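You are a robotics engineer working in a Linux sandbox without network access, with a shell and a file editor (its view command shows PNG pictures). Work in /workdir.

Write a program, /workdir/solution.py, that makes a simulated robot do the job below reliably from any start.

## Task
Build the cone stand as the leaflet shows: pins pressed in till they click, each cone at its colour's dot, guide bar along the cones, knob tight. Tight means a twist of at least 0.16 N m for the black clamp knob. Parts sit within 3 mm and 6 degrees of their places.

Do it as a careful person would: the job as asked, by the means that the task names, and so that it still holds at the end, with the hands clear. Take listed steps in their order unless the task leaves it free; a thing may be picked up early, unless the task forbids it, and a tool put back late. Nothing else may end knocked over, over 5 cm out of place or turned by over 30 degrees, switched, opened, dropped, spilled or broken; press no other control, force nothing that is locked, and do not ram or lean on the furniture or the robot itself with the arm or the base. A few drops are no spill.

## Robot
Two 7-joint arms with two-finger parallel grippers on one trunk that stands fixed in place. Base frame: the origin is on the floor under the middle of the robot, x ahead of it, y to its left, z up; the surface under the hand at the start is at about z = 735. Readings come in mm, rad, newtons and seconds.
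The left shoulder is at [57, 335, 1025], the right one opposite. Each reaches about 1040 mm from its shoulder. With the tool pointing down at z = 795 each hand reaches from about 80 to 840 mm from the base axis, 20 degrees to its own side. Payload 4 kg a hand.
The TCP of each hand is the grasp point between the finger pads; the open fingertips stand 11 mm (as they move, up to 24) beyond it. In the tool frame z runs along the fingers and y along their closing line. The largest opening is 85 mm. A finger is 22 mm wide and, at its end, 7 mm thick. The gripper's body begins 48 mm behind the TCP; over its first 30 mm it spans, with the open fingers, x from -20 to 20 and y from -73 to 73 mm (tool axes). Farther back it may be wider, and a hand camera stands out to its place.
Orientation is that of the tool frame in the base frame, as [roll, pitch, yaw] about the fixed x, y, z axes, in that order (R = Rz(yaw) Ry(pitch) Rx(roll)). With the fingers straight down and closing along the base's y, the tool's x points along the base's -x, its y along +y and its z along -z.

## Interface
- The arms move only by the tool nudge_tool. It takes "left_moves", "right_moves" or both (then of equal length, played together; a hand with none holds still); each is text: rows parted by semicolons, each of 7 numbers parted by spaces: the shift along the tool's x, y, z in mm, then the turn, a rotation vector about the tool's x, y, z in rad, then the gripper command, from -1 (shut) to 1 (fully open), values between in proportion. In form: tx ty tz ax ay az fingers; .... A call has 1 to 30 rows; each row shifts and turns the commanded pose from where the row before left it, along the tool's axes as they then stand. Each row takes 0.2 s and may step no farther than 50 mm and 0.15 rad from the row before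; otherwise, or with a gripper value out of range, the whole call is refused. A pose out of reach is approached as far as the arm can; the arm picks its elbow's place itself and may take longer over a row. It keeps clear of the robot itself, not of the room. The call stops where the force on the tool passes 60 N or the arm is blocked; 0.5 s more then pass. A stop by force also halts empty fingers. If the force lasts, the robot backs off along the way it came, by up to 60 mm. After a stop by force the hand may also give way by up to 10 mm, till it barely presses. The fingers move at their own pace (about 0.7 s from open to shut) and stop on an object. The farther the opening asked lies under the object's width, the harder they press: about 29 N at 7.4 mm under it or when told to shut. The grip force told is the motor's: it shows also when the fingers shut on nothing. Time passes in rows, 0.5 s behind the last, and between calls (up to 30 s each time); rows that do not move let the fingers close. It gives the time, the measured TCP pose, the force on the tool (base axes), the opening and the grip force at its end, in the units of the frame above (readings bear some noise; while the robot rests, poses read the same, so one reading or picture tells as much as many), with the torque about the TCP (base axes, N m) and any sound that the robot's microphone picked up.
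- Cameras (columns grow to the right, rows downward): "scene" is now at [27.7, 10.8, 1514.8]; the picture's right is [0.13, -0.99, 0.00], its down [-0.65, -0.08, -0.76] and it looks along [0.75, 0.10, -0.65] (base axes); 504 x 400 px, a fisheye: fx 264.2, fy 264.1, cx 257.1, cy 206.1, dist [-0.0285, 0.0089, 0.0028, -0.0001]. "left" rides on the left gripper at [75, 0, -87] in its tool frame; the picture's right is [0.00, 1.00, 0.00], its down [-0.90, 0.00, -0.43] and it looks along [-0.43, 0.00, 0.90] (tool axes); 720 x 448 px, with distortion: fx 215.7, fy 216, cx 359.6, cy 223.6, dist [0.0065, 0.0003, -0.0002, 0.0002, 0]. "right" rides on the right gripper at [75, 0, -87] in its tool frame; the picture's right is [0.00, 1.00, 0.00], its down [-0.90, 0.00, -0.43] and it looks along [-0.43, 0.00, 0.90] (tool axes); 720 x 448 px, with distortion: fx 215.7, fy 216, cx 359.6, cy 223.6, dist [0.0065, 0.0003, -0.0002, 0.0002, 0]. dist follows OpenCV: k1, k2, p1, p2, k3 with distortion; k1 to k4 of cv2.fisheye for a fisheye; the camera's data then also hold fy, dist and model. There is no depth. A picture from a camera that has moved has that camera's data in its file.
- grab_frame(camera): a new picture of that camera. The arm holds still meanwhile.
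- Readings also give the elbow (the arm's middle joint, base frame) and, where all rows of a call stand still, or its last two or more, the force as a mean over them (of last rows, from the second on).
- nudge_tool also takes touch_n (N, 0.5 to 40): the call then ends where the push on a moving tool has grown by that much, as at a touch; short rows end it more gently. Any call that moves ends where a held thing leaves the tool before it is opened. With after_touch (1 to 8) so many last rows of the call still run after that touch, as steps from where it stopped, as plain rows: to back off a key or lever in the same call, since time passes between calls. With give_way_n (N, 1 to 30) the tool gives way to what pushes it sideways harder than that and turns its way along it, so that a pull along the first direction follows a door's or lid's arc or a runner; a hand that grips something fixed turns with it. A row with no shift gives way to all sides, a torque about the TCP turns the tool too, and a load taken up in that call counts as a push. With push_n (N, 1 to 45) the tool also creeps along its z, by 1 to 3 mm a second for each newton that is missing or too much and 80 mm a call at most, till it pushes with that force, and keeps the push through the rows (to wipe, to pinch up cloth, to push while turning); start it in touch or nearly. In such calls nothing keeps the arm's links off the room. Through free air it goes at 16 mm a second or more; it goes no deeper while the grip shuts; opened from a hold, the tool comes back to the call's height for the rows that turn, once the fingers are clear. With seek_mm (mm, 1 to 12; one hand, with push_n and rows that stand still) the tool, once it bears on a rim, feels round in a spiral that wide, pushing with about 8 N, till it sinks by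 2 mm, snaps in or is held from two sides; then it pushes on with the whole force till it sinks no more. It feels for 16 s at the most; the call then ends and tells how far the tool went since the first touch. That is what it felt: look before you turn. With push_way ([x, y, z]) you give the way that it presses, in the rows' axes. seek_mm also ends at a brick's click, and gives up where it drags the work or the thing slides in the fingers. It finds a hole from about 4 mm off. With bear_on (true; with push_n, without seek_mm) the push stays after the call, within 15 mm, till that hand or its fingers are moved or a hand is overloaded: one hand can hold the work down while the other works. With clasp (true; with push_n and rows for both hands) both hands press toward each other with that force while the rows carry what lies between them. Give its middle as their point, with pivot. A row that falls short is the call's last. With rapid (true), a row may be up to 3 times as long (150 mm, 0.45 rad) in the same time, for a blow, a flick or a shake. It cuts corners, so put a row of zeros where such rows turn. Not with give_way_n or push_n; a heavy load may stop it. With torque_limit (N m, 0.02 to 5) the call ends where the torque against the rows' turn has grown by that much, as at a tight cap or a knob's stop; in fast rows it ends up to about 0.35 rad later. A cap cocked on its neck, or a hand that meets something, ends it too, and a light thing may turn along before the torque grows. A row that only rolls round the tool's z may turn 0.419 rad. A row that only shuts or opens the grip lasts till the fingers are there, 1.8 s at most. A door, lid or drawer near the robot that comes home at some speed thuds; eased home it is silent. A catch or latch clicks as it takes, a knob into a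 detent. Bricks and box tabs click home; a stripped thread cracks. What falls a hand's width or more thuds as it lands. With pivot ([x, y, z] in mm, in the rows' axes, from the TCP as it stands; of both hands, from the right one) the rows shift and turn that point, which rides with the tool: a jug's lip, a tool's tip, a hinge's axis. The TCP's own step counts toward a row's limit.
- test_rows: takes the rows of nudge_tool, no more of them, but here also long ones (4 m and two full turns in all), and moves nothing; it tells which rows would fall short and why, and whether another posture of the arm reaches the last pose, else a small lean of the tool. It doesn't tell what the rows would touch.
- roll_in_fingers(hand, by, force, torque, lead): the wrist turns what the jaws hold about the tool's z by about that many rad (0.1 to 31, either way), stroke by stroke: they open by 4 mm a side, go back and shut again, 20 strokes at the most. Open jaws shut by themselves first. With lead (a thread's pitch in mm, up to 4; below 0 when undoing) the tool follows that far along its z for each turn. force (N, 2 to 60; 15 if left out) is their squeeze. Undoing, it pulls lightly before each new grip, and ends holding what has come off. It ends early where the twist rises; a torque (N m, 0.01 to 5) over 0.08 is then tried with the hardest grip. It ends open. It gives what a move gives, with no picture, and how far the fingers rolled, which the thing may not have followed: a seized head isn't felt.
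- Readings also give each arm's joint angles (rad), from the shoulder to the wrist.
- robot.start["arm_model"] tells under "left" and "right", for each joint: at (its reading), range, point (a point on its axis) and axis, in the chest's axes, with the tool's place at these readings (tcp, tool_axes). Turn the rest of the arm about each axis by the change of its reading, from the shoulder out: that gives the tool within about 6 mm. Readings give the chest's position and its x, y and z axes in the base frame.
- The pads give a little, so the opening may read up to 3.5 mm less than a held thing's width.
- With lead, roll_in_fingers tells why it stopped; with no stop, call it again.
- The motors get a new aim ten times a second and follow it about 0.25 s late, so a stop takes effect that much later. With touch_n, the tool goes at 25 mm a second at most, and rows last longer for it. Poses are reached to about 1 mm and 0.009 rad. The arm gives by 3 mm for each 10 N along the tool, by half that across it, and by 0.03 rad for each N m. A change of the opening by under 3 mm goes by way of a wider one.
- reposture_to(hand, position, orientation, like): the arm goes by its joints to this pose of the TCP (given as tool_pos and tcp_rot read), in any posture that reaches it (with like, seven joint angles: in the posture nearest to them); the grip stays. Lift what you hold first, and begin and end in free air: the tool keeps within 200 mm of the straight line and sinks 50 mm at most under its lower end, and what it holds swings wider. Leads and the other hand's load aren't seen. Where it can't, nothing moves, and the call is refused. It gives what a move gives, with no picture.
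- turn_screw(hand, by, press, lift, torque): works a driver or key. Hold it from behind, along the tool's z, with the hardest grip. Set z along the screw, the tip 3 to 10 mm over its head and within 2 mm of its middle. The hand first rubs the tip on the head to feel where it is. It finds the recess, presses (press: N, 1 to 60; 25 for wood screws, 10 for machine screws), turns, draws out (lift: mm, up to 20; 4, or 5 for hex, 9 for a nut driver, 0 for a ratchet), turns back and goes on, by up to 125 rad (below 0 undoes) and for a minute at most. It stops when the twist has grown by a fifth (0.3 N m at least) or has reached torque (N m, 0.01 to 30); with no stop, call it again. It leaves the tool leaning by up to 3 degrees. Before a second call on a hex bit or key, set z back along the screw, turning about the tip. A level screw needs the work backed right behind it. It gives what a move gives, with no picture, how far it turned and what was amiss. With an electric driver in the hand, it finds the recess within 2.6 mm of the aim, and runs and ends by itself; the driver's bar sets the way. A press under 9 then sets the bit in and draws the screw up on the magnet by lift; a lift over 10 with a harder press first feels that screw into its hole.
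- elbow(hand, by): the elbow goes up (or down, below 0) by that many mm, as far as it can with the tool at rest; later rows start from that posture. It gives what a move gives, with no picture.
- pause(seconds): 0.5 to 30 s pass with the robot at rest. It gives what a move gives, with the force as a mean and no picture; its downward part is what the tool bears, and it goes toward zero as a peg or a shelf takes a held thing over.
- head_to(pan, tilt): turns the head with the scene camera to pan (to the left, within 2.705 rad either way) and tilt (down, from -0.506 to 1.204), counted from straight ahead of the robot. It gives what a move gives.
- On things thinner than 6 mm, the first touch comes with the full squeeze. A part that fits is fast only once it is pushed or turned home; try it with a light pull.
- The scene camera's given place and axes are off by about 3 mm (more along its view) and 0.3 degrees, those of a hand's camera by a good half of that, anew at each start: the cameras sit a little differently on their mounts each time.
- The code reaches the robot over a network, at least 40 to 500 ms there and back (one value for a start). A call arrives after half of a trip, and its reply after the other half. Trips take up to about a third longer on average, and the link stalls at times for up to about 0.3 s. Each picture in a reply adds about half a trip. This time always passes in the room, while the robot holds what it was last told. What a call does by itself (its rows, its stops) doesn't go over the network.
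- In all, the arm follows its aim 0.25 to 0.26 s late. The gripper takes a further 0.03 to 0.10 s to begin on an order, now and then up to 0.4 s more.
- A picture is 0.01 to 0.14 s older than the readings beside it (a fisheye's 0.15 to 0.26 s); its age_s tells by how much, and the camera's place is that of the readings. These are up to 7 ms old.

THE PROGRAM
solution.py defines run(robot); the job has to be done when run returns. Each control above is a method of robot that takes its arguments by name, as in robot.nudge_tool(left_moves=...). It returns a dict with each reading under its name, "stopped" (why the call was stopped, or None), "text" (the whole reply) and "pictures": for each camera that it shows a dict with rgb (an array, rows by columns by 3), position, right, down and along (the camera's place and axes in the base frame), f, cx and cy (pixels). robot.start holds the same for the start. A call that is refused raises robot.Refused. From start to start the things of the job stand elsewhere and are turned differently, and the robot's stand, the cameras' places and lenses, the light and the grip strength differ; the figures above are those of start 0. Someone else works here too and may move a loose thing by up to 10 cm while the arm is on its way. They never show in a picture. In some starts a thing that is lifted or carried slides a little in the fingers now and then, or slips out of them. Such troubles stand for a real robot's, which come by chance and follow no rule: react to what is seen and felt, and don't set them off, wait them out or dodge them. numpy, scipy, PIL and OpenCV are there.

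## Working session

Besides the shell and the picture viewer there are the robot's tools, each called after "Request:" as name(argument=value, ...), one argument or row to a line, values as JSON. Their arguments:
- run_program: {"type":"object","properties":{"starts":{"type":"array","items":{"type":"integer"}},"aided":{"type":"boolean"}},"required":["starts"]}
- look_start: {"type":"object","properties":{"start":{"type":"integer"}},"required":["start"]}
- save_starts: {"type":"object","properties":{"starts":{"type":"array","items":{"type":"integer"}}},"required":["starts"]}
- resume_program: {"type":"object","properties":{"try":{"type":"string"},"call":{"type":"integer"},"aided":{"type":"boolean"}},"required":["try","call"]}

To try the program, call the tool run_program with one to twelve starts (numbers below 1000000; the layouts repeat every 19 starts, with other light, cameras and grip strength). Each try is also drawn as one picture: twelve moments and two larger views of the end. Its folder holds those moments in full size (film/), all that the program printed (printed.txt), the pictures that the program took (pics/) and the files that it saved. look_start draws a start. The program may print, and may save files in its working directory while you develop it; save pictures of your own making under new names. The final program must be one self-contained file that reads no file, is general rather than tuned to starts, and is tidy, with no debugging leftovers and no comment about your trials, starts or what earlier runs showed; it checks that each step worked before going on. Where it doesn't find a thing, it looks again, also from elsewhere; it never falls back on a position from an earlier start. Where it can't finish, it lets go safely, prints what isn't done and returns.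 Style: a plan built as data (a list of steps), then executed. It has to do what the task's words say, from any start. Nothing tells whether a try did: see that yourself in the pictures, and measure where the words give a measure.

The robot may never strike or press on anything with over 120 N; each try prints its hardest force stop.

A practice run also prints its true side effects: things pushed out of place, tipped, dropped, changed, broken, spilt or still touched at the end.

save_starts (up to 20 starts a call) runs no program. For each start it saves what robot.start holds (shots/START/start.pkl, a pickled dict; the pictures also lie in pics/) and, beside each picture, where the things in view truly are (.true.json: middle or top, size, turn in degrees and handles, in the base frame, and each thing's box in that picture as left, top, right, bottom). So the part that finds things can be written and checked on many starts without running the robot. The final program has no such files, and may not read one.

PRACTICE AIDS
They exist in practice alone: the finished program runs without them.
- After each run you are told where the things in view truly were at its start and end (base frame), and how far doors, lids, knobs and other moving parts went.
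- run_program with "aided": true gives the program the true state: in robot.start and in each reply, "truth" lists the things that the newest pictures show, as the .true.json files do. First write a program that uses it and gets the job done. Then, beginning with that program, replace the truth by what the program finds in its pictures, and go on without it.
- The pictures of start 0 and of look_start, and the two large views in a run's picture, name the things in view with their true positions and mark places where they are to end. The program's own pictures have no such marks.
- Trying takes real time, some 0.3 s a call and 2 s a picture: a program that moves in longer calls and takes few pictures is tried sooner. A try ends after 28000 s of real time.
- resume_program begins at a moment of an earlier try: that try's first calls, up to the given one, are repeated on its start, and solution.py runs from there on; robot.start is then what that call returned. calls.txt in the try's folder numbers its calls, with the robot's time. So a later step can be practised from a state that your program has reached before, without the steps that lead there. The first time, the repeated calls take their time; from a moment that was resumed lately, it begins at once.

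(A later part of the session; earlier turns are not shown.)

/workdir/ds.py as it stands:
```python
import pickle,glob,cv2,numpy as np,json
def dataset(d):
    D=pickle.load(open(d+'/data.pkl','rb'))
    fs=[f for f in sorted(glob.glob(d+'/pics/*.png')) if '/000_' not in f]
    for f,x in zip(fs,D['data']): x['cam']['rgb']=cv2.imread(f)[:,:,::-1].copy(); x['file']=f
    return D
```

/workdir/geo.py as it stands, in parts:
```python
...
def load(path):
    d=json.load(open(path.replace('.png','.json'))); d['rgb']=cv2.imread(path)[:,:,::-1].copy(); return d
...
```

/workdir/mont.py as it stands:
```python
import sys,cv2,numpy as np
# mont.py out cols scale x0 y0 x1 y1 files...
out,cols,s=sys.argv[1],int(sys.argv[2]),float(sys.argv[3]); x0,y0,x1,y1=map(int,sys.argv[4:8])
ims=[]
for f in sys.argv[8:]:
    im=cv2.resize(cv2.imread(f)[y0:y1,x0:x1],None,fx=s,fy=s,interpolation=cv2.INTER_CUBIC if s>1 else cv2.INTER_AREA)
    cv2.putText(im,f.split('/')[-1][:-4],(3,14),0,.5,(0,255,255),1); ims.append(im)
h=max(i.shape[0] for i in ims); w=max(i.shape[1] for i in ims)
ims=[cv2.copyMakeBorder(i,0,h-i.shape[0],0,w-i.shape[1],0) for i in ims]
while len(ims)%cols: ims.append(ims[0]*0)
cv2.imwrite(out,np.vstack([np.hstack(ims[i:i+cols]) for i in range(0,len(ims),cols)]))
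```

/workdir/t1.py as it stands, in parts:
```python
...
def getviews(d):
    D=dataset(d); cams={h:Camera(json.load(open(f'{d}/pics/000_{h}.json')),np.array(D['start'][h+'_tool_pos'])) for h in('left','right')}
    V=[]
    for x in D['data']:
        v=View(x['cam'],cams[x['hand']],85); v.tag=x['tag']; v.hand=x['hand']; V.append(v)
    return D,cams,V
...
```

View /workdir/start0/pics/000_scene.png

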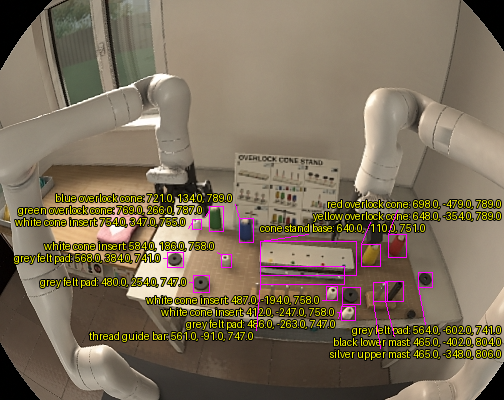

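```bash
cd /workdir && ls runs/009_start26 runs/009_start26/pics && python mont.py tmp/m.png 2 1 0 0 720 448 $(ls runs/009_start26/pics/*_left.png | sed -n '2,9p') && python -c "
from ds import *
D=dataset('runs/009_start26')
for t in D['truth']: print({k:v for k,v in t.items() if k not in ('box','boxes')})
print(D['start'].keys())
print(D['data'][0]['read'])
print({k:v for k,v in D['data'][0]['cam'].items() if k!='rgb'})
"
```

```text
runs/009_start26:
calls.txt
data.pkl
film
film.png
log.txt
pics
printed.txt
solution.py

runs/009_start26/pics:
000_left.json
000_left.png
000_right.json
000_right.png
000_scene.json
000_scene.png
003_right.json
003_right.png
007_left.json
007_left.png
010_right.json
010_right.png
014_right.json
014_right.png
017_right.json
017_right.png
021_right.json
021_right.png
025_right.json
025_right.png
028_right.json
028_right.png
033_right.json
033_right.png
038_right.json
038_right.png
043_right.json
043_right.png
048_left.json
048_left.png
052_left.json
052_left.png
056_left.json
056_left.png
059_left.json
059_left.png
063_left.json
063_left.png
066_left.json
066_left.png
071_left.json
071_left.png
076_left.json
076_left.png
081_left.json
081_left.png
{'name': 'cone stand base', 'centre': [540.0, 40.0, 751.0], 'size': [350.0, 96.0, 20.0], 'yaw': -90.0, 'tilt': 0, 'foot_top_z': [741.0, 761.0]}
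{'name': 'grey felt pad', 'centre': [517.0, 315.0, 747.0], 'size': [56.0, 56.0, 12.0], 'yaw': -88.0, 'tilt': 0, 'foot_top_z': [741.0, 753.0]}
{'name': 'white cone insert', 'centre': [287.0, 23.0, 756.0], 'size': [35.0, 35.0, 34.0], 'yaw': 77.0, 'tilt': 17, 'foot_top_z': [734.0, 779.0]}
{'name': 'yellow overlock cone', 'centre': [575.0, -282.0, 789.0], 'size': [55.0, 55.0, 96.0], 'yaw': -75.0, 'tilt': 0, 'foot_top_z': [741.0, 837.0]}
{'name': 'grey felt pad', 'centre': [368.0, 332.0, 747.0], 'size': [56.0, 56.0, 12.0], 'yaw': 51.0, 'tilt': 0, 'foot_top_z': [741.0, 753.0]}
{'name': 'white cone insert', 'centre': [287.0, -270.0, 756.0], 'size': [35.0, 35.0, 34.0], 'yaw': 97.0, 'tilt': 17, 'foot_top_z': [734.0, 778.0]}
{'name': 'green overlock cone', 'centre': [511.0, 473.0, 789.0], 'size': [55.0, 55.0, 96.0], 'yaw': -26.0, 'tilt': 0, 'foot_top_z': [741.0, 837.0]}
{'name': 'grey felt pad', 'centre': [675.0, -211.0, 744.0], 'size': [56.0, 56.0, 12.0], 'yaw': 91.0, 'tilt': 7, 'foot_top_z': [735.0, 754.0]}
{'name': 'white cone insert', 'centre': [641.0, 89.0, 758.0], 'size': [35.0, 35.0, 34.0], 'yaw': 89.0, 'tilt': 0, 'foot_top_z': [741.0, 775.0]}
{'name': 'red overlock cone', 'centre': [600.0, -474.0, 759.0], 'size': [55.0, 55.0, 96.0], 'yaw': -3.0, 'tilt': 94, 'foot_top_z': [722.0, 796.0]}
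{'name': 'grey felt pad', 'centre': [344.0, -88.0, 747.0], 'size': [56.0, 56.0, 12.0], 'yaw': 30.0, 'tilt': 0, 'foot_top_z': [741.0, 753.0]}
{'name': 'white cone insert', 'centre': [521.0, 388.0, 758.0], 'size': [35.0, 35.0, 34.0], 'yaw': -114.0, 'tilt': 0, 'foot_top_z': [741.0, 775.0]}
{'name': 'blue overlock cone', 'centre': [653.0, 348.0, 789.0], 'size': [55.0, 55.0, 96.0], 'yaw': -147.0, 'tilt': 0, 'foot_top_z': [741.0, 837.0]}
{'name': 'black lower mast', 'centre': [365.0, -252.0, 804.0], 'size': [18.0, 18.0, 108.0], 'yaw': -90.0, 'tilt': 0, 'foot_top_z': [750.0, 858.0]}
{'name': 'silver upper mast', 'centre': [365.0, -198.0, 806.0], 'size': [14.0, 14.0, 112.0], 'yaw': -90.0, 'tilt': 0, 'foot_top_z': [750.0, 862.0]}
{'name': 'thread guide bar', 'centre': [440.0, 40.0, 747.0], 'size': [300.0, 20.0, 12.0], 'yaw': -90.0, 'tilt': 0, 'foot_top_z': [741.0, 753.0]}
dict_keys(['stopped', 'text', 'clock', 'left_tool_pos', 'left_tcp_rot', 'left_force', 'left_wrist_torque', 'left_width', 'left_grasp_force', 'left_joint angles', 'left_elbow', 'right_tool_pos', 'right_tcp_rot', 'right_force', 'right_wrist_torque', 'right_width', 'right_grasp_force', 'right_joint angles', 'right_elbow', 'chest position', 'chest axes', 'head pan, tilt', 'truth', 'arm_model'])
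{'right_tool_pos': [400.4, -359.9, 1019.3], 'right_tcp_rot': [-3.141, -0.004, 2.641], 'right_force': [-0.6, 0.4, -0.6], 'right_mean force': [0.13, 0.09, -0.09], 'right_wrist_torque': [0.0, 0.0, 0.0], 'right_width': 85.1, 'right_grasp_force': 0.1, 'right_joint angles': [-0.621, 0.161, -0.609, 1.806, 0.096, 1.208, 2.623], 'right_elbow': [110.2, -369.1, 1444.1], "right joints allow a turn about the tool's z of": [5.76, -1.571]}
{'position': array([ 334.5, -325.4, 1107.2]), 'right': array([ 4.798e-01,  8.775e-01, -6.000e-04]), 'down': array([ 0.7938, -0.4337,  0.4264]), 'along': array([ 0.3738, -0.2051, -0.9046]), 'f': 215.7, 'cx': 359.6, 'cy': 223.6, 'fy': 216.0, 'dist': array([ 0.0065,  0.0003, -0.0002,  0.0002,  0.    ]), 'model': 'radial', 'age_s': 0.035}
```

View /workdir/tmp/m.png

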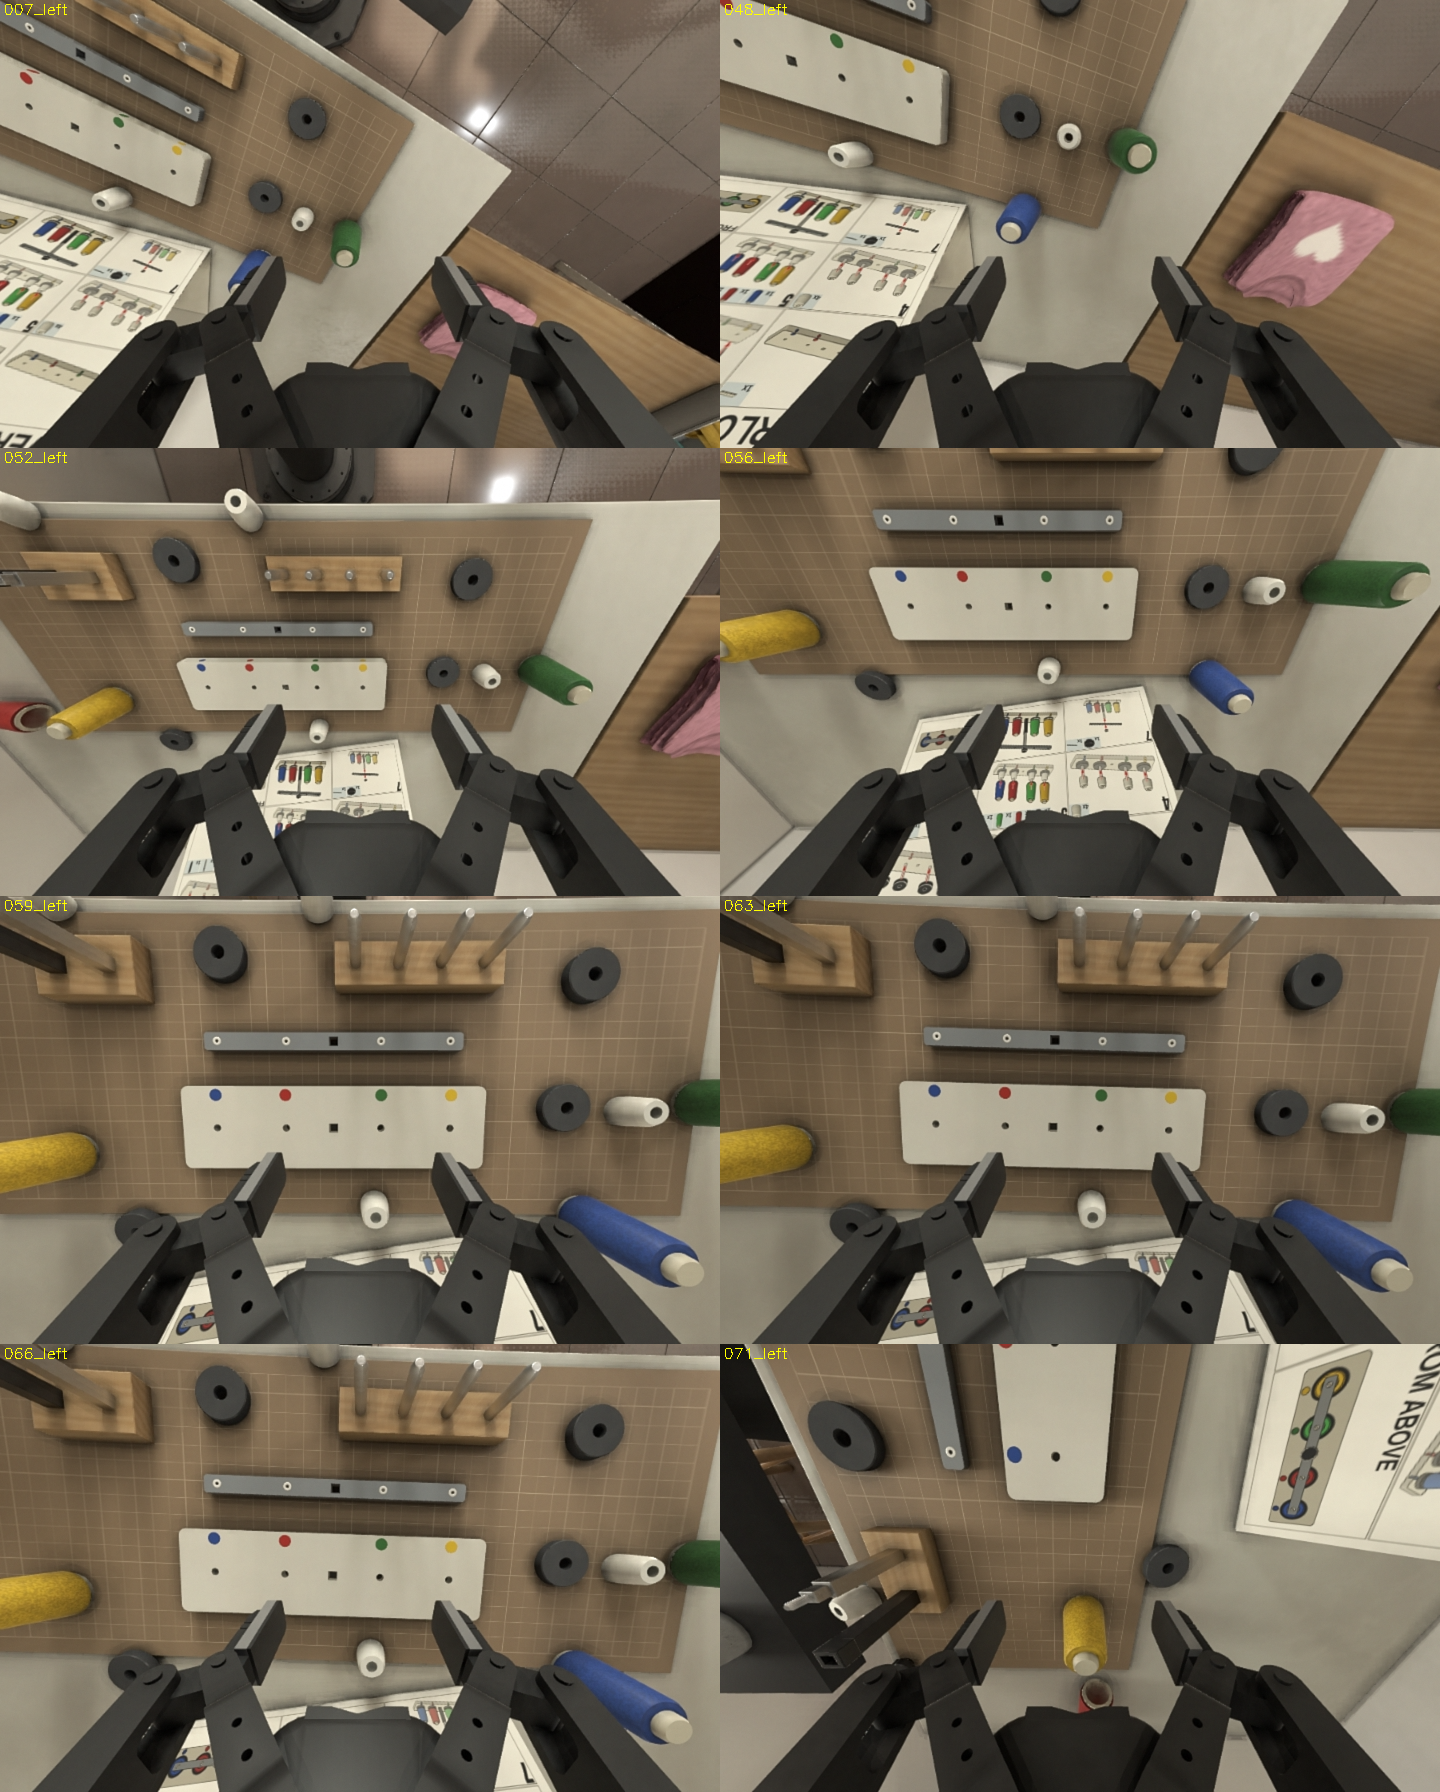

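```bash
cd /workdir && for d in runs/009*; do echo $d; cut -c1-260 $d/log.txt | head -12; done; sed -n 55,70p runs/009_start26/calls.txt | cut -c1-200
```

```text
runs/009_start20
go 24.4 [690.9, -167.9, 940.9] [  9.9 -36.9  40.9] F [-0.9, -0.4, -0.5] T [0.01, -0.01, -0.01] w 85.2 0.1  right hand out of reach, approached as far as the arm can: row 2 (row 2: joint 4 at its end (1 is at the shoulder); short by 21.0 mm and 0.07 rad)
go 29.7 [680.6, -148.6, 939.2] [  9.6 -37.6  39.2] F [0.5, -0.1, 0.5] T [0.05, 0.04, 0.0] w 85.2 0.1 
go 34.9 [651.2, -168.0, 934.7] [ 10.2 -37.   34.7] F [0.0, -0.8, -0.9] T [0.01, 0.01, 0.01] w 85.2 0.0 
go 40.0 [645.5, -168.9, 962.6] [  4.5 -37.9  32.6] F [0.2, -0.4, -0.4] T [0.02, 0.0, 0.01] w 85.2 0.0 
go 42.5 [385.1, -330.0, 874.2] [ 18.1 -38.  -15.8] F [-0.3, -0.5, 0.2] T [0.02, -0.01, 0.0] w 85.2 0.0 
go 45.4 [377.6, -329.6, 913.3] [ 10.6 -37.6 -16.7] F [0.1, 0.2, -0.4] T [-0.02, -0.03, -0.02] w 85.2 0.1 
go 47.2 [457.0, -451.0, 908.6] [ 12.  -39.   -1.4] F [0.3, 0.3, 0.3] T [0.03, -0.01, -0.01] w 85.2 0.1 
go 50.2 [453.3, -450.5, 928.2] [  8.3 -38.5  -1.8] F [-1.1, -0.2, -0.2] T [0.02, 0.0, 0.0] w 85.2 0.1 
go 52.1 [627.0, -377.4, 921.1] [ 13.  -36.4  31.1] F [-0.2, 0.7, -0.9] T [-0.02, -0.03, 0.01] w 85.2 0.0 
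go 56.4 [397.1, -539.0, 989.3] [ -2.9 -38.  -10.7] F [0.1, -0.2, -0.3] T [-0.01, 0.01, -0.03] w 85.2 0.1 
go 67.2 [664.1, 5.3, 984.7] [-36.9   6.3   4.7] F [0.0, -0.3, 0.9] T [-0.01, -0.02, -0.01] w 85.2 0.0 
go 70.3 [662.2, 3.0, 981.2] [-18.8  74.   81.2] F [0.4, 0.7, 0.5] T [-0.01, 0.01, 0.03] w 85.2 0.1 
runs/009_start22
go 3.1 [403.1, -424.1, 1022.8] [ 3.1 -1.1  2.8] F [-0.2, -0.4, -0.2] T [0.01, -0.04, -0.01] w 85.2 0.1 
go 11.1 [579.4, -404.6, 1002.8] [ 2.4 -1.6  2.8] F [0.9, -0.6, 0.4] T [0.0, 0.02, 0.03] w 85.2 0.1 
go 23.4 [557.0, -56.7, 896.6] [ 0.  -3.7 -3.4] F [-0.1, -0.2, 1.2] T [-0.01, -0.02, 0.03] w 85.2 0.1 
go 65.6 [580.0, 78.7, 980.5] [23.  71.7 80.5] F [0.2, -0.5, -0.4] T [0.04, 0.02, 0.01] w 85.2 0.0 
go 70.3 [569.5, 59.2, 976.8] [22.5 72.2 76.8] F [-0.2, 0.0, -0.8] T [0.0, 0.03, -0.01] w 85.2 0.1 
go 75.1 [540.8, 78.8, 967.1] [23.8 71.8 67.1] F [-0.4, 0.0, -0.1] T [0.01, 0.04, 0.01] w 85.2 0.2 
go 79.9 [530.9, 79.2, 994.6] [13.9 72.2 64.6] F [-0.3, -0.3, 0.5] T [-0.01, 0.0, 0.0] w 85.2 0.1 
go 82.7 [471.0, 446.0, 929.3] [31.  71.  39.3] F [0.1, -0.5, -0.2] T [0.0, 0.0, 0.04] w 85.2 0.1 
go 85.2 [458.4, 447.9, 968.9] [18.4 72.9 38.9] F [0.4, 0.0, 0.5] T [0.02, 0.01, -0.01] w 85.2 0.0 
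go 87.0 [539.3, 282.6, 960.2] [24.3 68.6 70.2] F [1.1, 0.8, -0.1] T [-0.02, -0.01, 0.02] w 85.2 0.1 
go 89.6 [526.5, 285.3, 996.3] [11.5 71.3 66.3] F [0.2, 0.9, -0.2] T [-0.02, 0.01, -0.04] w 85.2 0.0 
go 92.5 [333.3, 96.8, 883.1] [51.3 81.8 -6.9] F [-0.4, 0.1, 0.1] T [0.03, -0.01, 0.02] w 85.2 0.1 
runs/009_start23
go 20.3 [653.3, -147.0, 909.2] [ 3.3 -7.   9.2] F [0.1, -0.3, -0.6] T [-0.02, 0.02, 0.01] w 85.3 0.1  right hand out of reach, approached as far as the arm can: row 3 (row 3: joint 6 at its end (1 is at the shoulder); short by 12.0 mm and 0.035 rad)
go 24.6 [641.7, -126.9, 908.2] [ 1.7 -6.9  8.2] F [0.2, 0.9, 0.4] T [-0.03, -0.01, 0.01] w 85.3 0.0 
go 28.9 [612.2, -147.9, 906.9] [ 2.2 -7.9  6.9] F [-0.6, 0.0, -0.2] T [0.03, 0.02, 0.02] w 85.3 0.0 
go 33.2 [610.8, -148.5, 936.8] [ 0.8 -8.5  6.8] F [-0.2, -0.6, -0.1] T [0.05, -0.02, 0.01] w 85.3 0.1 
go 35.5 [448.6, -417.2, 910.9] [ 3.6 -5.2  0.9] F [0.2, 0.2, 0.1] T [0.02, 0.0, 0.0] w 85.3 0.1 
go 37.6 [447.7, -416.9, 931.3] [ 2.7 -4.9  1.3] F [0.2, 0.2, 0.0] T [0.02, 0.04, -0.02] w 85.3 0.1 
go 39.1 [547.3, -441.8, 893.7] [ 2.3 -5.8  3.7] F [0.2, 0.2, -0.7] T [-0.01, -0.03, 0.02] w 85.3 0.0 
go 41.2 [546.1, -443.9, 933.1] [ 1.1 -7.9  3.1] F [0.5, -0.3, -0.6] T [0.0, 0.02, -0.01] w 85.3 0.2 
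go 43.0 [386.5, -306.2, 887.3] [ 3.5 -8.2 -2.7] F [-0.4, -0.5, -0.7] T [-0.02, 0.04, -0.01] w 85.3 0.2 
go 46.3 [398.5, -518.3, 999.4] [-1.5 -8.3 -0.6] F [0.0, -0.7, -0.4] T [0.0, 0.0, 0.0] w 85.3 0.1 
go 56.5 [657.9, -6.8, 981.1] [-12.1   3.2   1.1] F [0.4, 0.4, -0.5] T [0.01, 0.03, 0.01] w 85.0 0.0 
go 58.7 [656.8, -7.6, 978.2] [ 6.8 72.4 78.2] F [-0.1, 0.5, 0.4] T [-0.03, 0.01, -0.02] w 85.0 0.1 
runs/009_start24
go 2.2 [399.4, -327.2, 1024.0] [-0.6 -0.2  4. ] F [-0.9, -0.2, -0.3] T [-0.02, 0.01, 0.02] w 85.0 0.1 
go 32.6 [392.5, -317.4, 890.2] [3.5 2.6 0.2] F [0.2, -1.0, 0.3] T [-0.02, 0.0, 0.06] w 85.0 0.0 
go 43.0 [402.1, -330.4, 1003.6] [ 2.1 -3.4  3.6] F [-0.1, -0.9, -1.6] T [0.03, 0.04, 0.03] w 85.0 0.1 
go 56.6 [489.5, 99.5, 900.3] [ 7.5 16.5  0.3] F [0.6, -0.8, 0.3] T [-0.02, -0.05, 0.02] w 85.2 0.1 
go 58.6 [488.3, 100.9, 900.0] [36.3 -2.1  0. ] F [0.8, 0.1, -0.2] T [-0.02, 0.01, 0.0] w 85.2 0.1 
go 62.8 [487.5, 97.6, 928.9] [35.5 -5.4 -1.1] F [0.5, -0.7, -0.1] T [0.0, 0.01, 0.03] w 85.2 0.0 
go 65.8 [643.7, -90.1, 882.8] [ 274.7 -423.1   -7.2] F [-1.2, -1.4, 1.7] T [-0.04, -0.04, -0.01] w 85.6 0.0 
go 67.9 [644.1, -89.7, 882.7] [ 275.1 -422.7  -47.3] F [0.1, -0.2, 0.6] T [0.04, -0.04, -0.04] w 85.2 0.0 
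go 69.8 [549.9, -205.0, 832.7] [  41.9 -624.   -57.3] F [-0.6, 0.5, 0.2] T [-0.01, 0.01, 0.0] w 85.2 0.0 
go 72.3 [549.7, -203.5, 852.1] [  41.7 -622.5  -77.9] F [-0.3, 0.4, -0.4] T [-0.02, -0.04, -0.01] w 85.2 0.2 
go 73.9 [558.6, -197.7, 851.0] [ 225.6 -604.7  -39. ] F [0.0, 0.0, 0.0] T [-0.01, 0.01, 0.02] w 85.2 0.1 
go 76.4 [553.0, -204.2, 858.4] [ 153.  -677.2 -141.6] F [1.1, -0.6, 0.6] T [-0.02, 0.02, 0.0] w 85.2 0.0 
runs/009_start26
go 66.6 [547.3, 70.5, 899.1] [ 7.3 20.5 -0.9] F [0.1, 0.5, -0.4] T [0.03, 0.02, 0.0] w 85.1 0.0 
go 69.0 [546.6, 71.4, 898.0] [36.6  1.4 -2. ] F [-0.2, 0.6, -0.8] T [0.0, -0.02, 0.0] w 85.1 0.2 
go 73.5 [547.6, 71.0, 929.2] [37.6  1.  -0.8] F [-0.7, -0.4, 0.7] T [-0.04, 0.01, -0.02] w 85.1 0.0 
go 77.1 [563.4, -177.9, 897.6] [  62.4 -575.9    7.6] F [-0.7, 0.0, 0.3] T [0.04, -0.01, -0.01] w 85.1 0.0 
go 80.2 [562.1, -176.9, 908.0] [  61.1 -574.9  -22. ] F [0.5, -0.6, 0.0] T [0.04, 0.02, 0.0] w 85.1 0.1 
go 82.1 [561.5, -180.0, 906.9] [  70.5 -663.    -3.1] F [0.6, 0.2, -1.0] T [-0.02, 0.01, 0.0] w 85.1 0.0 
go 85.1 [559.7, -177.3, 926.9] [  68.7 -660.3   -3.1] F [0.5, -0.1, 0.3] T [0.01, 0.01, -0.02] w 85.1 0.0 
go 88.1 [648.8, -83.5, 901.7] [ 300.8 -425.5   11.7] F [0.1, -0.3, -0.6] T [0.01, 0.02, 0.01] w 85.1 0.0 
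go 90.9 [644.6, -88.8, 908.6] [ 244.6 -528.8  -91.4] F [-0.4, 0.5, -0.6] T [0.01, 0.01, 0.03] w 85.1 0.1 
runs/009_start27
go 59.0 [550.4, 70.2, 900.5] [10.4 20.2  0.5] F [-0.4, -1.0, -0.1] T [0.0, 0.01, 0.0] w 85.0 0.1 
go 61.0 [550.4, 70.4, 900.5] [40.4  0.4  0.5] F [0.5, 0.6, 0.3] T [-0.02, 0.04, -0.01] w 85.0 0.1 
go 65.1 [548.9, 71.0, 928.5] [38.9  1.  -1.5] F [0.6, -0.2, -0.7] T [-0.01, 0.03, 0.02] w 85.0 0.1 
go 67.5 [440.6, -234.4, 892.7] [-195.4 -644.4    2.7] F [-0.1, 0.2, 0.0] T [0.02, -0.02, 0.0] w 85.0 0.0 
go 69.5 [440.8, -234.2, 933.8] [-195.2 -644.2    3.8] F [0.5, -0.3, -1.0] T [-0.01, 0.02, 0.0] w 85.0 0.1 
go 70.4 [452.2, -248.5, 928.2] [ -97.8 -760.5   38.2] F [-0.1, 0.1, -0.3] T [-0.03, 0.05, 0.0] w 85.0 0.0 
go 73.8 [451.2, -247.5, 957.6] [ -98.8 -759.5   27.6] F [0.7, 0.2, -0.2] T [0.01, 0.01, 0.02] w 85.0 0.1 
go 76.7 [472.8, -9.2, 916.1] [ -51.2 -284.2   26.1] F [-0.2, 0.3, -0.6] T [0.0, 0.0, 0.0] w 85.0 0.1 
go 80.6 [566.2, -128.9, 998.2] [ 166.2 -568.9   -1.8] F [0.6, -0.3, 0.3] T [0.01, -0.01, -0.01] w 85.0 0.1 
runs/009_start31
go 51.6 [605.3, -8.9, 922.3] [ 5.3 21.1 22.3] F [-0.1, 0.5, 0.0] T [-0.01, -0.02, -0.02] w 85.3 0.1 
go 55.5 [594.9, -28.3, 921.6] [ 4.9 21.7 21.6] F [0.3, -0.7, -0.3] T [0.01, 0.01, -0.01] w 85.3 0.1 
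go 59.2 [565.2, -8.5, 919.2] [ 5.2 21.5 19.2] F [0.0, 0.0, 0.0] T [-0.03, 0.03, -0.03] w 85.3 0.1 
go 63.0 [562.8, -8.5, 947.4] [ 2.8 21.5 17.4] F [0.4, -0.8, 0.1] T [-0.03, -0.06, -0.01] w 85.3 0.1 
go 66.4 [557.1, 422.0, 907.3] [ 8.1 21.  17.3] F [0.4, -0.1, -0.7] T [0.0, 0.02, -0.03] w 85.3 0.0 
go 68.8 [551.3, 422.9, 947.3] [ 2.3 21.9 17.3] F [0.0, -0.4, -0.2] T [-0.02, -0.02, 0.02] w 85.3 0.0 
go 70.5 [390.4, 300.3, 891.2] [ 7.4 22.3  1.2] F [-0.2, 0.0, 0.3] T [0.0, 0.04, -0.02] w 85.3 0.0 
go 72.2 [385.7, 300.2, 931.1] [ 2.7 22.2  1.1] F [-0.1, 0.2, -0.3] T [-0.03, 0.08, 0.02] w 85.3 0.1 
go 73.3 [358.6, 381.0, 886.3] [ 7.6 22.  -3.7] F [-1.0, 0.4, 0.1] T [-0.04, -0.01, 0.0] w 85.3 0.0 
go 75.3 [397.2, 361.6, 1001.5] [-2.8 21.6  1.5] F [-1.5, -0.2, -0.5] T [0.01, 0.03, -0.01] w 85.3 0.1 
runs/009_start35
go 39.4 [582.4, -579.6, 890.9] [3.4 3.4 0.9] F [-0.3, -0.9, 0.3] T [0.01, 0.02, 0.02] w 85.2 0.1 
go 69.6 [605.3, -9.8, 922.1] [ 5.3 20.2 22.1] F [-0.2, 0.4, 0.2] T [0.02, 0.01, 0.0] w 85.0 0.1 
go 74.6 [597.2, -28.0, 921.4] [ 7.2 22.  21.4] F [-0.1, 0.3, 0.0] T [-0.01, -0.03, 0.01] w 85.0 0.1 
go 79.7 [567.5, -6.6, 919.7] [ 7.5 23.4 19.7] F [-0.7, 0.1, 0.4] T [-0.05, -0.05, -0.01] w 85.0 0.0 
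go 84.7 [564.3, -7.4, 949.0] [ 4.3 22.6 19. ] F [-1.2, -0.3, -0.2] T [-0.03, 0.03, -0.03] w 85.0 0.0 
go 87.4 [642.3, 366.3, 938.7] [ 5.3 24.3 28.7] F [0.7, 0.6, 0.0] T [0.05, 0.01, -0.03] w 85.0 0.1 
go 90.2 [640.8, 366.5, 956.9] [ 3.8 24.5 26.9] F [-0.3, 0.0, 0.3] T [0.01, 0.0, 0.05] w 85.0 0.1 
go 91.6 [549.7, 395.6, 905.2] [ 9.7 23.6 15.2] F [-0.9, -0.3, 0.7] T [-0.02, -0.01, -0.01] w 85.0 0.2 
go 94.7 [546.0, 397.7, 947.7] [ 6.  25.7 17.7] F [0.2, 0.0, -0.6] T [0.06, -0.01, -0.02] w 85.0 0.1 
go 96.5 [522.1, 215.4, 927.3] [ 8.1 22.4 17.3] F [0.9, 0.0, 0.4] T [-0.04, 0.05, -0.03] w 85.0 0.0 
go 100.3 [399.1, 361.4, 1003.8] [-0.9 21.4  3.8] F [-0.5, -0.3, 0.5] T [0.0, 0.01, 0.0] w 85.0 0.0 
55 70.2 s grab_frame
56 73.5 s nudge_tool
57 77.1 s nudge_tool
58 78.1 s nudge_tool
59 78.4 s grab_frame
60 80.2 s nudge_tool
61 82.1 s nudge_tool
62 83.1 s nudge_tool
63 83.3 s grab_frame
64 85.1 s nudge_tool
65 88.1 s nudge_tool
66 89.0 s nudge_tool
67 89.3 s grab_frame
68 90.9 s nudge_tool
```

```bash
cd /workdir && python t1.py; python -c "
from ds import *
D=dataset('runs/009_start26')
import pprint; pprint.pprint(D['start']['arm_model'],width=200,compact=True)"
```

```text
runs/009_start20 [0.89 0.61 0.42 0.4 ] [ 669.38 -101.28  741.  ] -101.19150669138759 [671.0, -101.0, 751.0] -101.0 3.031259775161743
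    left [ 670.71 -100.06  740.65] -101.13 [-0.24 -0.49  0.07] [ 1.42  1.43 -0.76] [ 0.01  0.04 -0.06] [0.85 0.9  0.9  0.9  0.89] [0.51 0.22 0.2  0.4  0.12]
    right [ 671.14 -100.8   741.28] -101.17 [-0.73  0.74 -0.82] [-0.21  0.75  2.09] [-0.07  0.18  0.04] [0.85 0.93 0.93 0.92 0.92] [0.05 0.02 0.1  0.35 0.26]
runs/009_start22 [0.81 0.54 0.39 0.39] [547.13 -21.97 741.  ] 93.59581643711387 [547.0, -23.0, 751.0] 94.0 2.970634698867798
    left [547.24 -22.83 740.71] 93.58 [-0.57  0.    0.24] [-1.4  -0.81  0.61] [-0.03 -0.1  -0.07] [0.87 0.92 0.92 0.93 0.92] [0.31 0.22 0.21 0.12 0.11]
    right [547.34 -23.91 739.97] 93.52 [-0.66  0.74 -0.44] [0.52 1.51 0.68] [ 0.02 -0.08 -0.06] [0.83 0.89 0.9  0.92 0.92] [0.07 0.28 0.2  0.37 0.46]
runs/009_start23 [0.76 0.53 0.44 0.37] [ 639.62 -110.26  741.  ] -90.08068790833335 [640.0, -110.0, 751.0] -90.0 2.9755001068115234
    left [ 640.96 -109.52  739.91] -89.88 [ 0.08  0.31 -0.02] [-0.02  1.47 -1.31] [ 0.07 -0.1  -0.13] [0.84 0.88 0.88 0.89 0.87] [0.38 0.1  0.19 0.38 0.51]
    right [ 640.21 -110.79  739.81] -89.98 [ 0.02  1.02 -0.58] [0.27 0.44 0.66] [-0.03 -0.01 -0.07] [0.88 0.9  0.93 0.94 0.93] [0.27 0.29 0.33 0.08 0.18]
runs/009_start24 [0.84 0.56 0.4  0.38] [482.38  73.19 741.  ] 90.27343975298402 [482.0, 73.0, 751.0] 90.0 3.159224510192871
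    left [480.99  72.84 740.22] 90.15 [ 0.48 -0.22  0.27] [-0.39 -0.72 -1.45] [ 0.06 -0.05  0.01] [0.81 0.91 0.92 0.93 0.93] [0.4  0.31 0.38 0.16 0.15]
    right [482.56  72.7  740.3 ] 90.21 [ 0.01 -0.58 -0.51] [ 0.16  0.31 -0.93] [-0.   -0.13  0.09] [0.85 0.91 0.93 0.94 0.94] [0.12 0.15 0.26 0.2  0.02]
runs/009_start26 [0.84 0.57 0.45 0.39] [541.23  40.15 741.  ] -89.98344296511954 [540.0, 40.0, 751.0] -90.0 3.2265634536743164
    left [539.17  38.48 739.72] -89.96 [0.05 0.22 0.36] [-0.09 -0.3  -2.2 ] [ 0.22 -0.17 -0.01] [0.86 0.9  0.94 0.93 0.93] [0.48 0.31 0.1  0.08 0.3 ]
    right [539.89  39.27 742.48] -89.98 [ 0.46  0.84 -0.85] [ 0.07  0.07 -0.55] [-0.03  0.05 -0.07] [0.84 0.9  0.91 0.9  0.92] [0.38 0.09 0.44 0.49 0.83]
runs/009_start27 [0.77 0.51 0.37 0.36] [538.82  36.77 741.  ] -89.96274411668719 [540.0, 40.0, 751.0] -90.0 3.0823585987091064
    left [538.29  39.46 740.44] -89.78 [0.61 0.08 0.29] [-0.01 -2.03  3.94] [ 0.04  0.02 -0.14] [0.87 0.92 0.94 0.93 0.93] [0.08 0.12 0.16 0.28 0.27]
    right [539.38  39.18 741.12] -90.05 [ 0.69 -0.8  -0.92] [ 2.37  1.3  -0.78] [-0.16  0.11 -0.06] [0.84 0.87 0.89 0.91 0.89] [0.59 0.32 0.43 0.29 0.52]
runs/009_start31 [0.84 0.57 0.4  0.39] [588.53 -60.32 741.  ] -89.96228916595341 [590.0, -60.0, 751.0] -90.0 3.1177546977996826
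    left [590.36 -59.81 739.19] -89.98 [ 0.31 -0.48  0.21] [ 0.59  1.75 -0.25] [-0.09 -0.08  0.07] [0.88 0.91 0.93 0.93 0.93] [0.3  0.28 0.12 0.14 0.11]
    right [590.45 -60.47 741.08] -90.2 [-0.46 -1.08 -0.77] [0.41 0.24 0.73] [-0.21  0.03  0.03] [0.89 0.91 0.93 0.94 0.93] [0.46 0.26 0.22 0.21 0.24]
runs/009_start35 [0.91 0.63 0.43 0.39] [589.14 -62.3  741.  ] -89.94723609724292 [590.0, -60.0, 751.0] -90.0 3.0791547298431396
    left [589.65 -59.63 740.9 ] -89.98 [ 0.25  0.01 -0.16] [1.73 0.8  0.9 ] [ 0.06  0.02 -0.01] [0.87 0.91 0.92 0.92 0.92] [0.09 0.26 0.33 0.18 0.27]
    right [589.45 -60.12 741.3 ] -90.1 [ 0.34 -0.65 -0.87] [ 1.99 -0.01  0.94] [-0.06  0.13  0.14] [0.85 0.9  0.91 0.91 0.92] [0.44 0.18 0.39 0.35 0.28]
{'left': {'at': [0.64036, 0.51505, 1.20044, 1.44985, -0.47857, 1.49714, -2.59304],
          'axis': [[0.0, 0.0, -1.0], [0.5974, 0.8019, 0.0], [0.395, -0.2943, 0.8703], [-0.4343, 0.7749, 0.4591], [0.8513, 0.5198, -0.072], [-0.5211, 0.8535, -0.0002], [0.0014, 0.0006, -1.0]],
          'point': [[60.0, 330.0, -128.4], [63.2, 334.3, 0.0], [150.1, 277.5, 183.1], [236.0, 210.7, 363.3], [416.2, 314.1, 345.3], [506.4, 369.0, 337.7], [506.8, 368.9, 170.2]],
          'range': [[-3.05433, 3.05433], [-2.19911, 2.19911], [-3.05433, 3.05433], [0.03491, 2.53073], [-3.05433, 3.05433], [-2.04204, 2.04204], [-3.05433, 3.05433]],
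          'slides': [False, False, False, False, False, False, False],
          'tcp': [507.0, 369.0, 28.2],
          'tool_axes': [[-1.0, 0.0004, -0.0014], [0.0004, 1.0, 0.0006], [0.0014, 0.0006, -1.0]]},
 'right': {'at': [-0.00663, 0.59184, -0.69918, 1.32436, 0.3742, 1.35612, 2.45742],
           'axis': [[0.0, 0.0, 1.0], [0.0066, 1.0, 0.0], [-0.5578, 0.0037, -0.83], [-0.5291, 0.7688, 0.359], [-0.7562, -0.6192, 0.2115], [-0.6332, 0.774, 0.0019], [0.0, -0.0025, 1.0]],
           'point': [[60.0, -330.0, -128.4], [60.0, -335.4, 0.0], [177.3, -342.5, 174.6], [291.3, -338.4, 351.5], [445.5, -204.4, 309.7], [525.5, -138.7, 287.3], [525.4, -138.1, 119.8]],
           'range': [[-3.05433, 3.05433], [-2.19911, 2.19911], [-3.05433, 3.05433], [0.03491, 2.53073], [-3.05433, 3.05433], [-2.04204, 2.04204], [-3.05433, 3.05433]],
           'slides': [False, False, False, False, False, False, False],
           'tcp': [525.4, -137.8, -22.2],
           'tool_axes': [[-1.0, -0.0015, -0.0001], [-0.0015, 1.0, 0.0025], [0.0, 0.0025, -1.0]]}}
```

```bash
cd /workdir && python -c "
from ds import *
np.set_printoptions(precision=2,suppress=True,linewidth=200)
for s in (26,24,22):
  D=pickle.load(open(f'runs/009_start{s}/data.pkl','rb'))
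  print(s)
  for x in D['data']:
    h=x['hand'];r=x['read']
    if x['tag']!='close' or s==22: print(h,x['tag'],r[h+'_tool_pos'],r[h+'_tcp_rot'],np.array(r[h+'_joint angles']),r[h+'_elbow'],[v for k,v in r.items() if 'allow' in k])
"; sed -n 40,56p runs/009_start26/calls.txt | tr '\n' ';'
```

```text
26
right survey [400.4, -359.9, 1019.3] [-3.141, -0.004, 2.641] [-0.62  0.16 -0.61  1.81  0.1   1.21  2.62] [110.2, -369.1, 1444.1] [[5.76, -1.571]]
left survey [400.5, 439.7, 1019.9] [3.141, -0.004, -2.644] [ 0.76  0.41  1.5   1.81 -0.42  1.33 -2.8 ] [197.3, 217.0, 1406.5] [[6.283, -0.873]]
right survey [570.6, -339.7, 999.9] [3.138, 0.0, 2.841] [-0.36  0.59 -0.59  1.3   0.32  1.35  2.61] [273.6, -415.3, 1377.8] [[6.283, -0.873]]
right survey [430.2, -90.0, 1000.2] [-3.14, 0.004, 3.14] [ 0.08  0.46 -0.74  1.55  0.32  1.26  2.27] [240.0, -320.9, 1406.8] [[6.283, -1.571]]
right survey [570.5, -59.8, 979.9] [-3.14, 0.004, 3.14] [ 0.2   0.78 -0.65  1.05  0.45  1.44  2.38] [345.2, -280.4, 1331.0] [[6.109, -0.873]]
right cal [549.8, 10.5, 900.2] [3.14, -0.351, 3.141] [ 0.38  1.15 -0.64  0.55  0.35  1.8   2.42] [419.6, -193.9, 1198.8] [[5.76, -0.698]]
right cal [539.7, 29.5, 900.0] [-3.14, -0.002, 1.573] [ 0.52  0.83 -0.27  1.1   0.21  1.24  0.8 ] [330.4, -185.4, 1314.7] [[4.363, -2.618]]
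right cal [510.4, 9.6, 900.4] [-3.138, -0.349, 0.005] [ 0.96  0.58  0.29  1.64  0.11  0.68 -0.81] [197.9, -142.8, 1372.6] [[3.142, -4.538]]
left survey [570.8, 419.0, 999.3] [3.14, -0.002, -2.84] [ 0.41  0.73  1.16  1.31 -0.66  1.5  -2.76] [323.8, 224.8, 1337.9] [[6.283, -0.524]]
left survey [430.1, 169.5, 999.9] [3.142, 0.002, -3.141] [ 1.33  0.62  1.51  1.72 -0.63  1.41 -2.86] [128.0, 87.2, 1362.2] [[6.283, -0.698]]
left survey [569.5, 138.2, 980.0] [3.142, 0.002, -3.141] [ 0.93  0.85  1.26  1.25 -0.8   1.56 -2.94] [261.8, 77.9, 1295.4] [[6.283, -0.175]]
left cal [548.4, 70.7, 899.2] [-3.14, -0.351, -3.141] [ 0.81  1.22  1.41  0.89 -1.18  2.02 -3.06] [341.8, 51.3, 1162.7] [[6.283, 0.0]]
left cal [547.3, 70.6, 899.0] [3.136, -0.342, -3.114] [ 0.83  1.24  1.49  0.92 -1.23  2.05 -3.06] [341.0, 44.1, 1151.0] [[6.283, 0.0]]
left cal [546.6, 70.8, 898.2] [3.136, -0.341, -3.105] [ 0.83  1.24  1.49  0.93 -1.23  2.05 -3.06] [342.1, 42.3, 1155.5] [[6.283, 0.0]]
24
right survey [399.0, -326.8, 1024.0] [-3.139, 0.005, 2.643] [ 0.18  0.1   0.19  1.83 -0.02  1.21  2.66] [102.0, -326.2, 1442.1] [[5.76, -0.349]]
left survey [399.9, 472.7, 1020.0] [-3.138, -0.002, -2.641] [ 0.54  0.31  1.24  1.78 -0.31  1.28 -2.87] [181.7, 270.3, 1422.3] [[6.283, -1.047]]
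right survey [512.4, -308.9, 1002.6] [-3.14, 0.004, 2.838] [ 0.18  0.38  0.2   1.53 -0.07  1.24  2.86] [214.3, -308.8, 1414.9] [[6.283, -0.349]]
right survey [373.1, -55.4, 998.0] [-3.14, -0.002, 3.14] [ 0.7   0.3  -0.02  1.65  0.01  1.19  2.41] [159.3, -254.0, 1425.5] [[6.283, -0.698]]
right survey [510.3, -26.9, 980.9] [-3.14, -0.002, 3.14] [ 0.59  0.61  0.01  1.22 -0.01  1.31  2.55] [262.0, -198.5, 1373.0] [[6.283, -1.047]]
right cal [492.8, 42.2, 898.7] [-3.142, -0.352, 3.139] [ 0.58  0.98 -0.07  0.82 -0.14  1.63  2.52] [355.0, -144.0, 1257.5] [[5.934, -0.698]]
right cal [481.5, 63.5, 899.9] [-3.14, 0.002, 1.574] [ 0.94  0.77  0.39  1.23 -0.28  1.2   1.02] [234.8, -94.6, 1325.0] [[4.538, -2.793]]
right cal [452.3, 41.5, 899.8] [-3.141, -0.353, 0.007] [ 1.5   0.7   0.96  1.71 -0.48  0.75 -0.43] [88.5, -53.5, 1344.1] [[3.142, -4.712]]
left survey [512.7, 454.3, 999.3] [-3.141, 0.002, -2.845] [ 0.36  0.56  1.04  1.5  -0.49  1.36 -2.72] [276.4, 254.3, 1376.8] [[6.283, -0.873]]
left survey [371.7, 203.8, 998.6] [3.14, 0.003, 3.14] [ 1.53  0.34  1.48  1.92 -0.35  1.21 -3.06] [77.8, 185.0, 1418.6] [[6.283, -0.873]]
left survey [510.5, 173.1, 979.3] [-3.142, -0.002, 3.14] [ 1.03  0.7   1.25  1.51 -0.66  1.41 -2.88] [212.4, 99.1, 1344.4] [[6.283, -0.524]]
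left cal [490.5, 104.9, 900.9] [-3.138, -0.351, 3.139] [ 0.86  0.96  1.03  1.25 -0.76  1.71 -3.02] [293.6, 72.0, 1263.9] [[6.283, -0.175]]
left cal [489.5, 100.0, 900.0] [3.098, -0.278, -2.791] [ 1.    1.28  1.72  1.36 -1.25  2.05 -3.06] [288.3, -3.1, 1139.8] [[6.283, 0.0]]
left cal [488.3, 100.8, 900.0] [3.098, -0.277, -2.782] [ 1.    1.28  1.72  1.37 -1.24  2.05 -3.06] [288.3, -3.2, 1141.1] [[6.283, 0.0]]
22
right survey [402.1, -425.3, 1022.9] [3.142, -0.002, 2.641] [-0.65  0.17 -0.44  1.77  0.08  1.22  2.83] [109.5, -377.0, 1439.4] [[5.934, -0.175]]
left survey [397.4, 377.0, 1018.1] [3.141, 0.0, -2.639] [ 1.93 -0.75  1.32  1.86  0.72  1.52  1.91] [165.9, 590.1, 1336.9] [[1.571, -5.76]]
right survey [580.5, -404.6, 1001.4] [-3.142, -0.002, 2.84] [-0.39  0.6  -0.46  1.24  0.26  1.36  2.79] [275.1, -426.4, 1373.7] [[6.283, -0.698]]
right survey [439.9, -151.1, 999.7] [-3.141, 0.005, 3.134] [-0.02  0.38 -0.64  1.63  0.24  1.21  2.46] [208.6, -338.5, 1417.5] [[5.934, -1.396]]
right survey [579.3, -123.2, 978.6] [3.14, 0.002, -3.14] [ 0.11  0.71 -0.55  1.15  0.35  1.37  2.53] [331.5, -305.2, 1348.8] [[6.283, -0.698]]
right cal [557.0, -56.8, 896.8] [-3.14, -0.35, 3.14] [ 0.26  1.06 -0.54  0.76  0.27  1.7   2.52] [414.8, -243.8, 1235.2] [[6.109, -0.698]]
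right cal [547.1, -34.1, 899.9] [3.139, -0.004, 1.572] [ 0.46  0.74 -0.15  1.25  0.11  1.15  0.95] [317.3, -205.6, 1336.8] [[4.712, -2.618]]
right cal [516.9, -52.3, 900.3] [-3.14, -0.351, 0.005] [ 0.97  0.53  0.44  1.77 -0.04  0.59 -0.58] [187.9, -157.3, 1386.3] [[3.316, -4.538]]
right close [345.1, -312.5, 907.8] [3.14, 0.0, 1.569] [-0.05  0.15 -0.12  2.2   0.03  0.78  1.48] [124.7, -343.2, 1441.6] [[4.712, -3.142]]
right close [446.3, -337.5, 889.3] [3.14, 0.0, 1.569] [-0.06  0.39 -0.04  1.94  0.02  0.81  1.57] [220.3, -346.7, 1417.9] [[5.934, -2.618]]
right close [494.9, -542.7, 888.7] [3.14, 0.0, 1.569] [-0.46  0.57 -0.01  1.62  0.01  0.96  2.02] [260.7, -434.9, 1376.9] [[5.934, -1.92]]
left survey [574.7, 354.9, 997.9] [3.14, 0.002, -2.843] [ 2.43 -0.95  1.63  1.33  0.96  1.66  2.21] [323.0, 539.8, 1272.6] [[1.047, -5.934]]
left survey [435.8, 106.8, 1000.2] [3.138, 0.004, -3.141] [ 2.84 -0.82  1.58  1.61  0.83  1.54  1.85] [353.4, 410.0, 1316.3] [[1.396, -5.236]]
left survey [580.0, 78.7, 980.6] [-3.133, 0.0, -3.134] [ 3.06 -1.04  1.7   1.1   1.03  1.7   2.12] [419.7, 345.9, 1244.8] [[0.0, 0.0]]
left cal [580.0, 78.7, 980.5] [-3.133, 0.0, -3.134] [ 3.06 -1.04  1.7   1.1   1.03  1.7   2.12] [419.7, 345.9, 1244.8] [[0.873, -5.061]]
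left cal [569.7, 59.6, 976.9] [-2.787, -0.002, -1.569] [ 3.05 -0.74  1.99  1.53  1.03  1.19  0.32] [338.3, 341.4, 1338.3] [[2.793, -3.316]]
left cal [540.9, 78.7, 967.1] [3.138, -0.707, 0.003] [ 3.06 -0.58  2.05  2.    1.5   0.98 -1.85] [285.8, 331.2, 1377.1] [[4.887, -1.222]]
left close [471.1, 445.8, 929.3] [-2.785, -0.003, -1.567] [ 1.79 -1.    1.36  2.12  1.25  1.19  0.71] [143.6, 671.6, 1256.8] [[2.443, -5.236]]
left close [538.8, 283.1, 960.1] [-2.789, -0.005, -1.565] [ 2.31 -0.84  1.54  1.93  1.18  1.19  0.44] [276.9, 548.2, 1309.9] [[2.618, -4.363]]
left close [333.3, 96.8, 883.1] [-2.791, -0.002, -1.571] [ 3.06 -0.79  1.62  2.31  1.29  1.23 -0.61] [353.6, 344.8, 1327.2] [[3.665, -2.443]]
40 54.2 s grab_frame;41 56.7 s nudge_tool;42 57.6 s nudge_tool;43 57.9 s grab_frame;44 60.4 s nudge_tool;45 62.1 s nudge_tool;46 62.4 s grab_frame;47 64.2 s nudge_tool;48 65.2 s nudge_tool;49 65.5 s grab_frame;50 66.6 s nudge_tool;51 67.6 s nudge_tool;52 67.8 s grab_frame;53 69.0 s nudge_tool;54 69.9 s nudge_tool;55 70.2 s grab_frame;56 73.5 s nudge_tool;
```

```bash
cd /workdir
python - <<'E'
exec(open('t1.py').read().split("if __name__")[0])
ims=[]
for d in sorted(glob.glob('runs/009*')):
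    D,cams,V=getviews(d)
    ims.append(V[3].rgb[:,:,::-1])
cv2.imwrite('tmp/m.png',np.vstack([np.hstack(ims[i:i+2]) for i in range(0,8,2)]))
E
```

```text
(no output)
```

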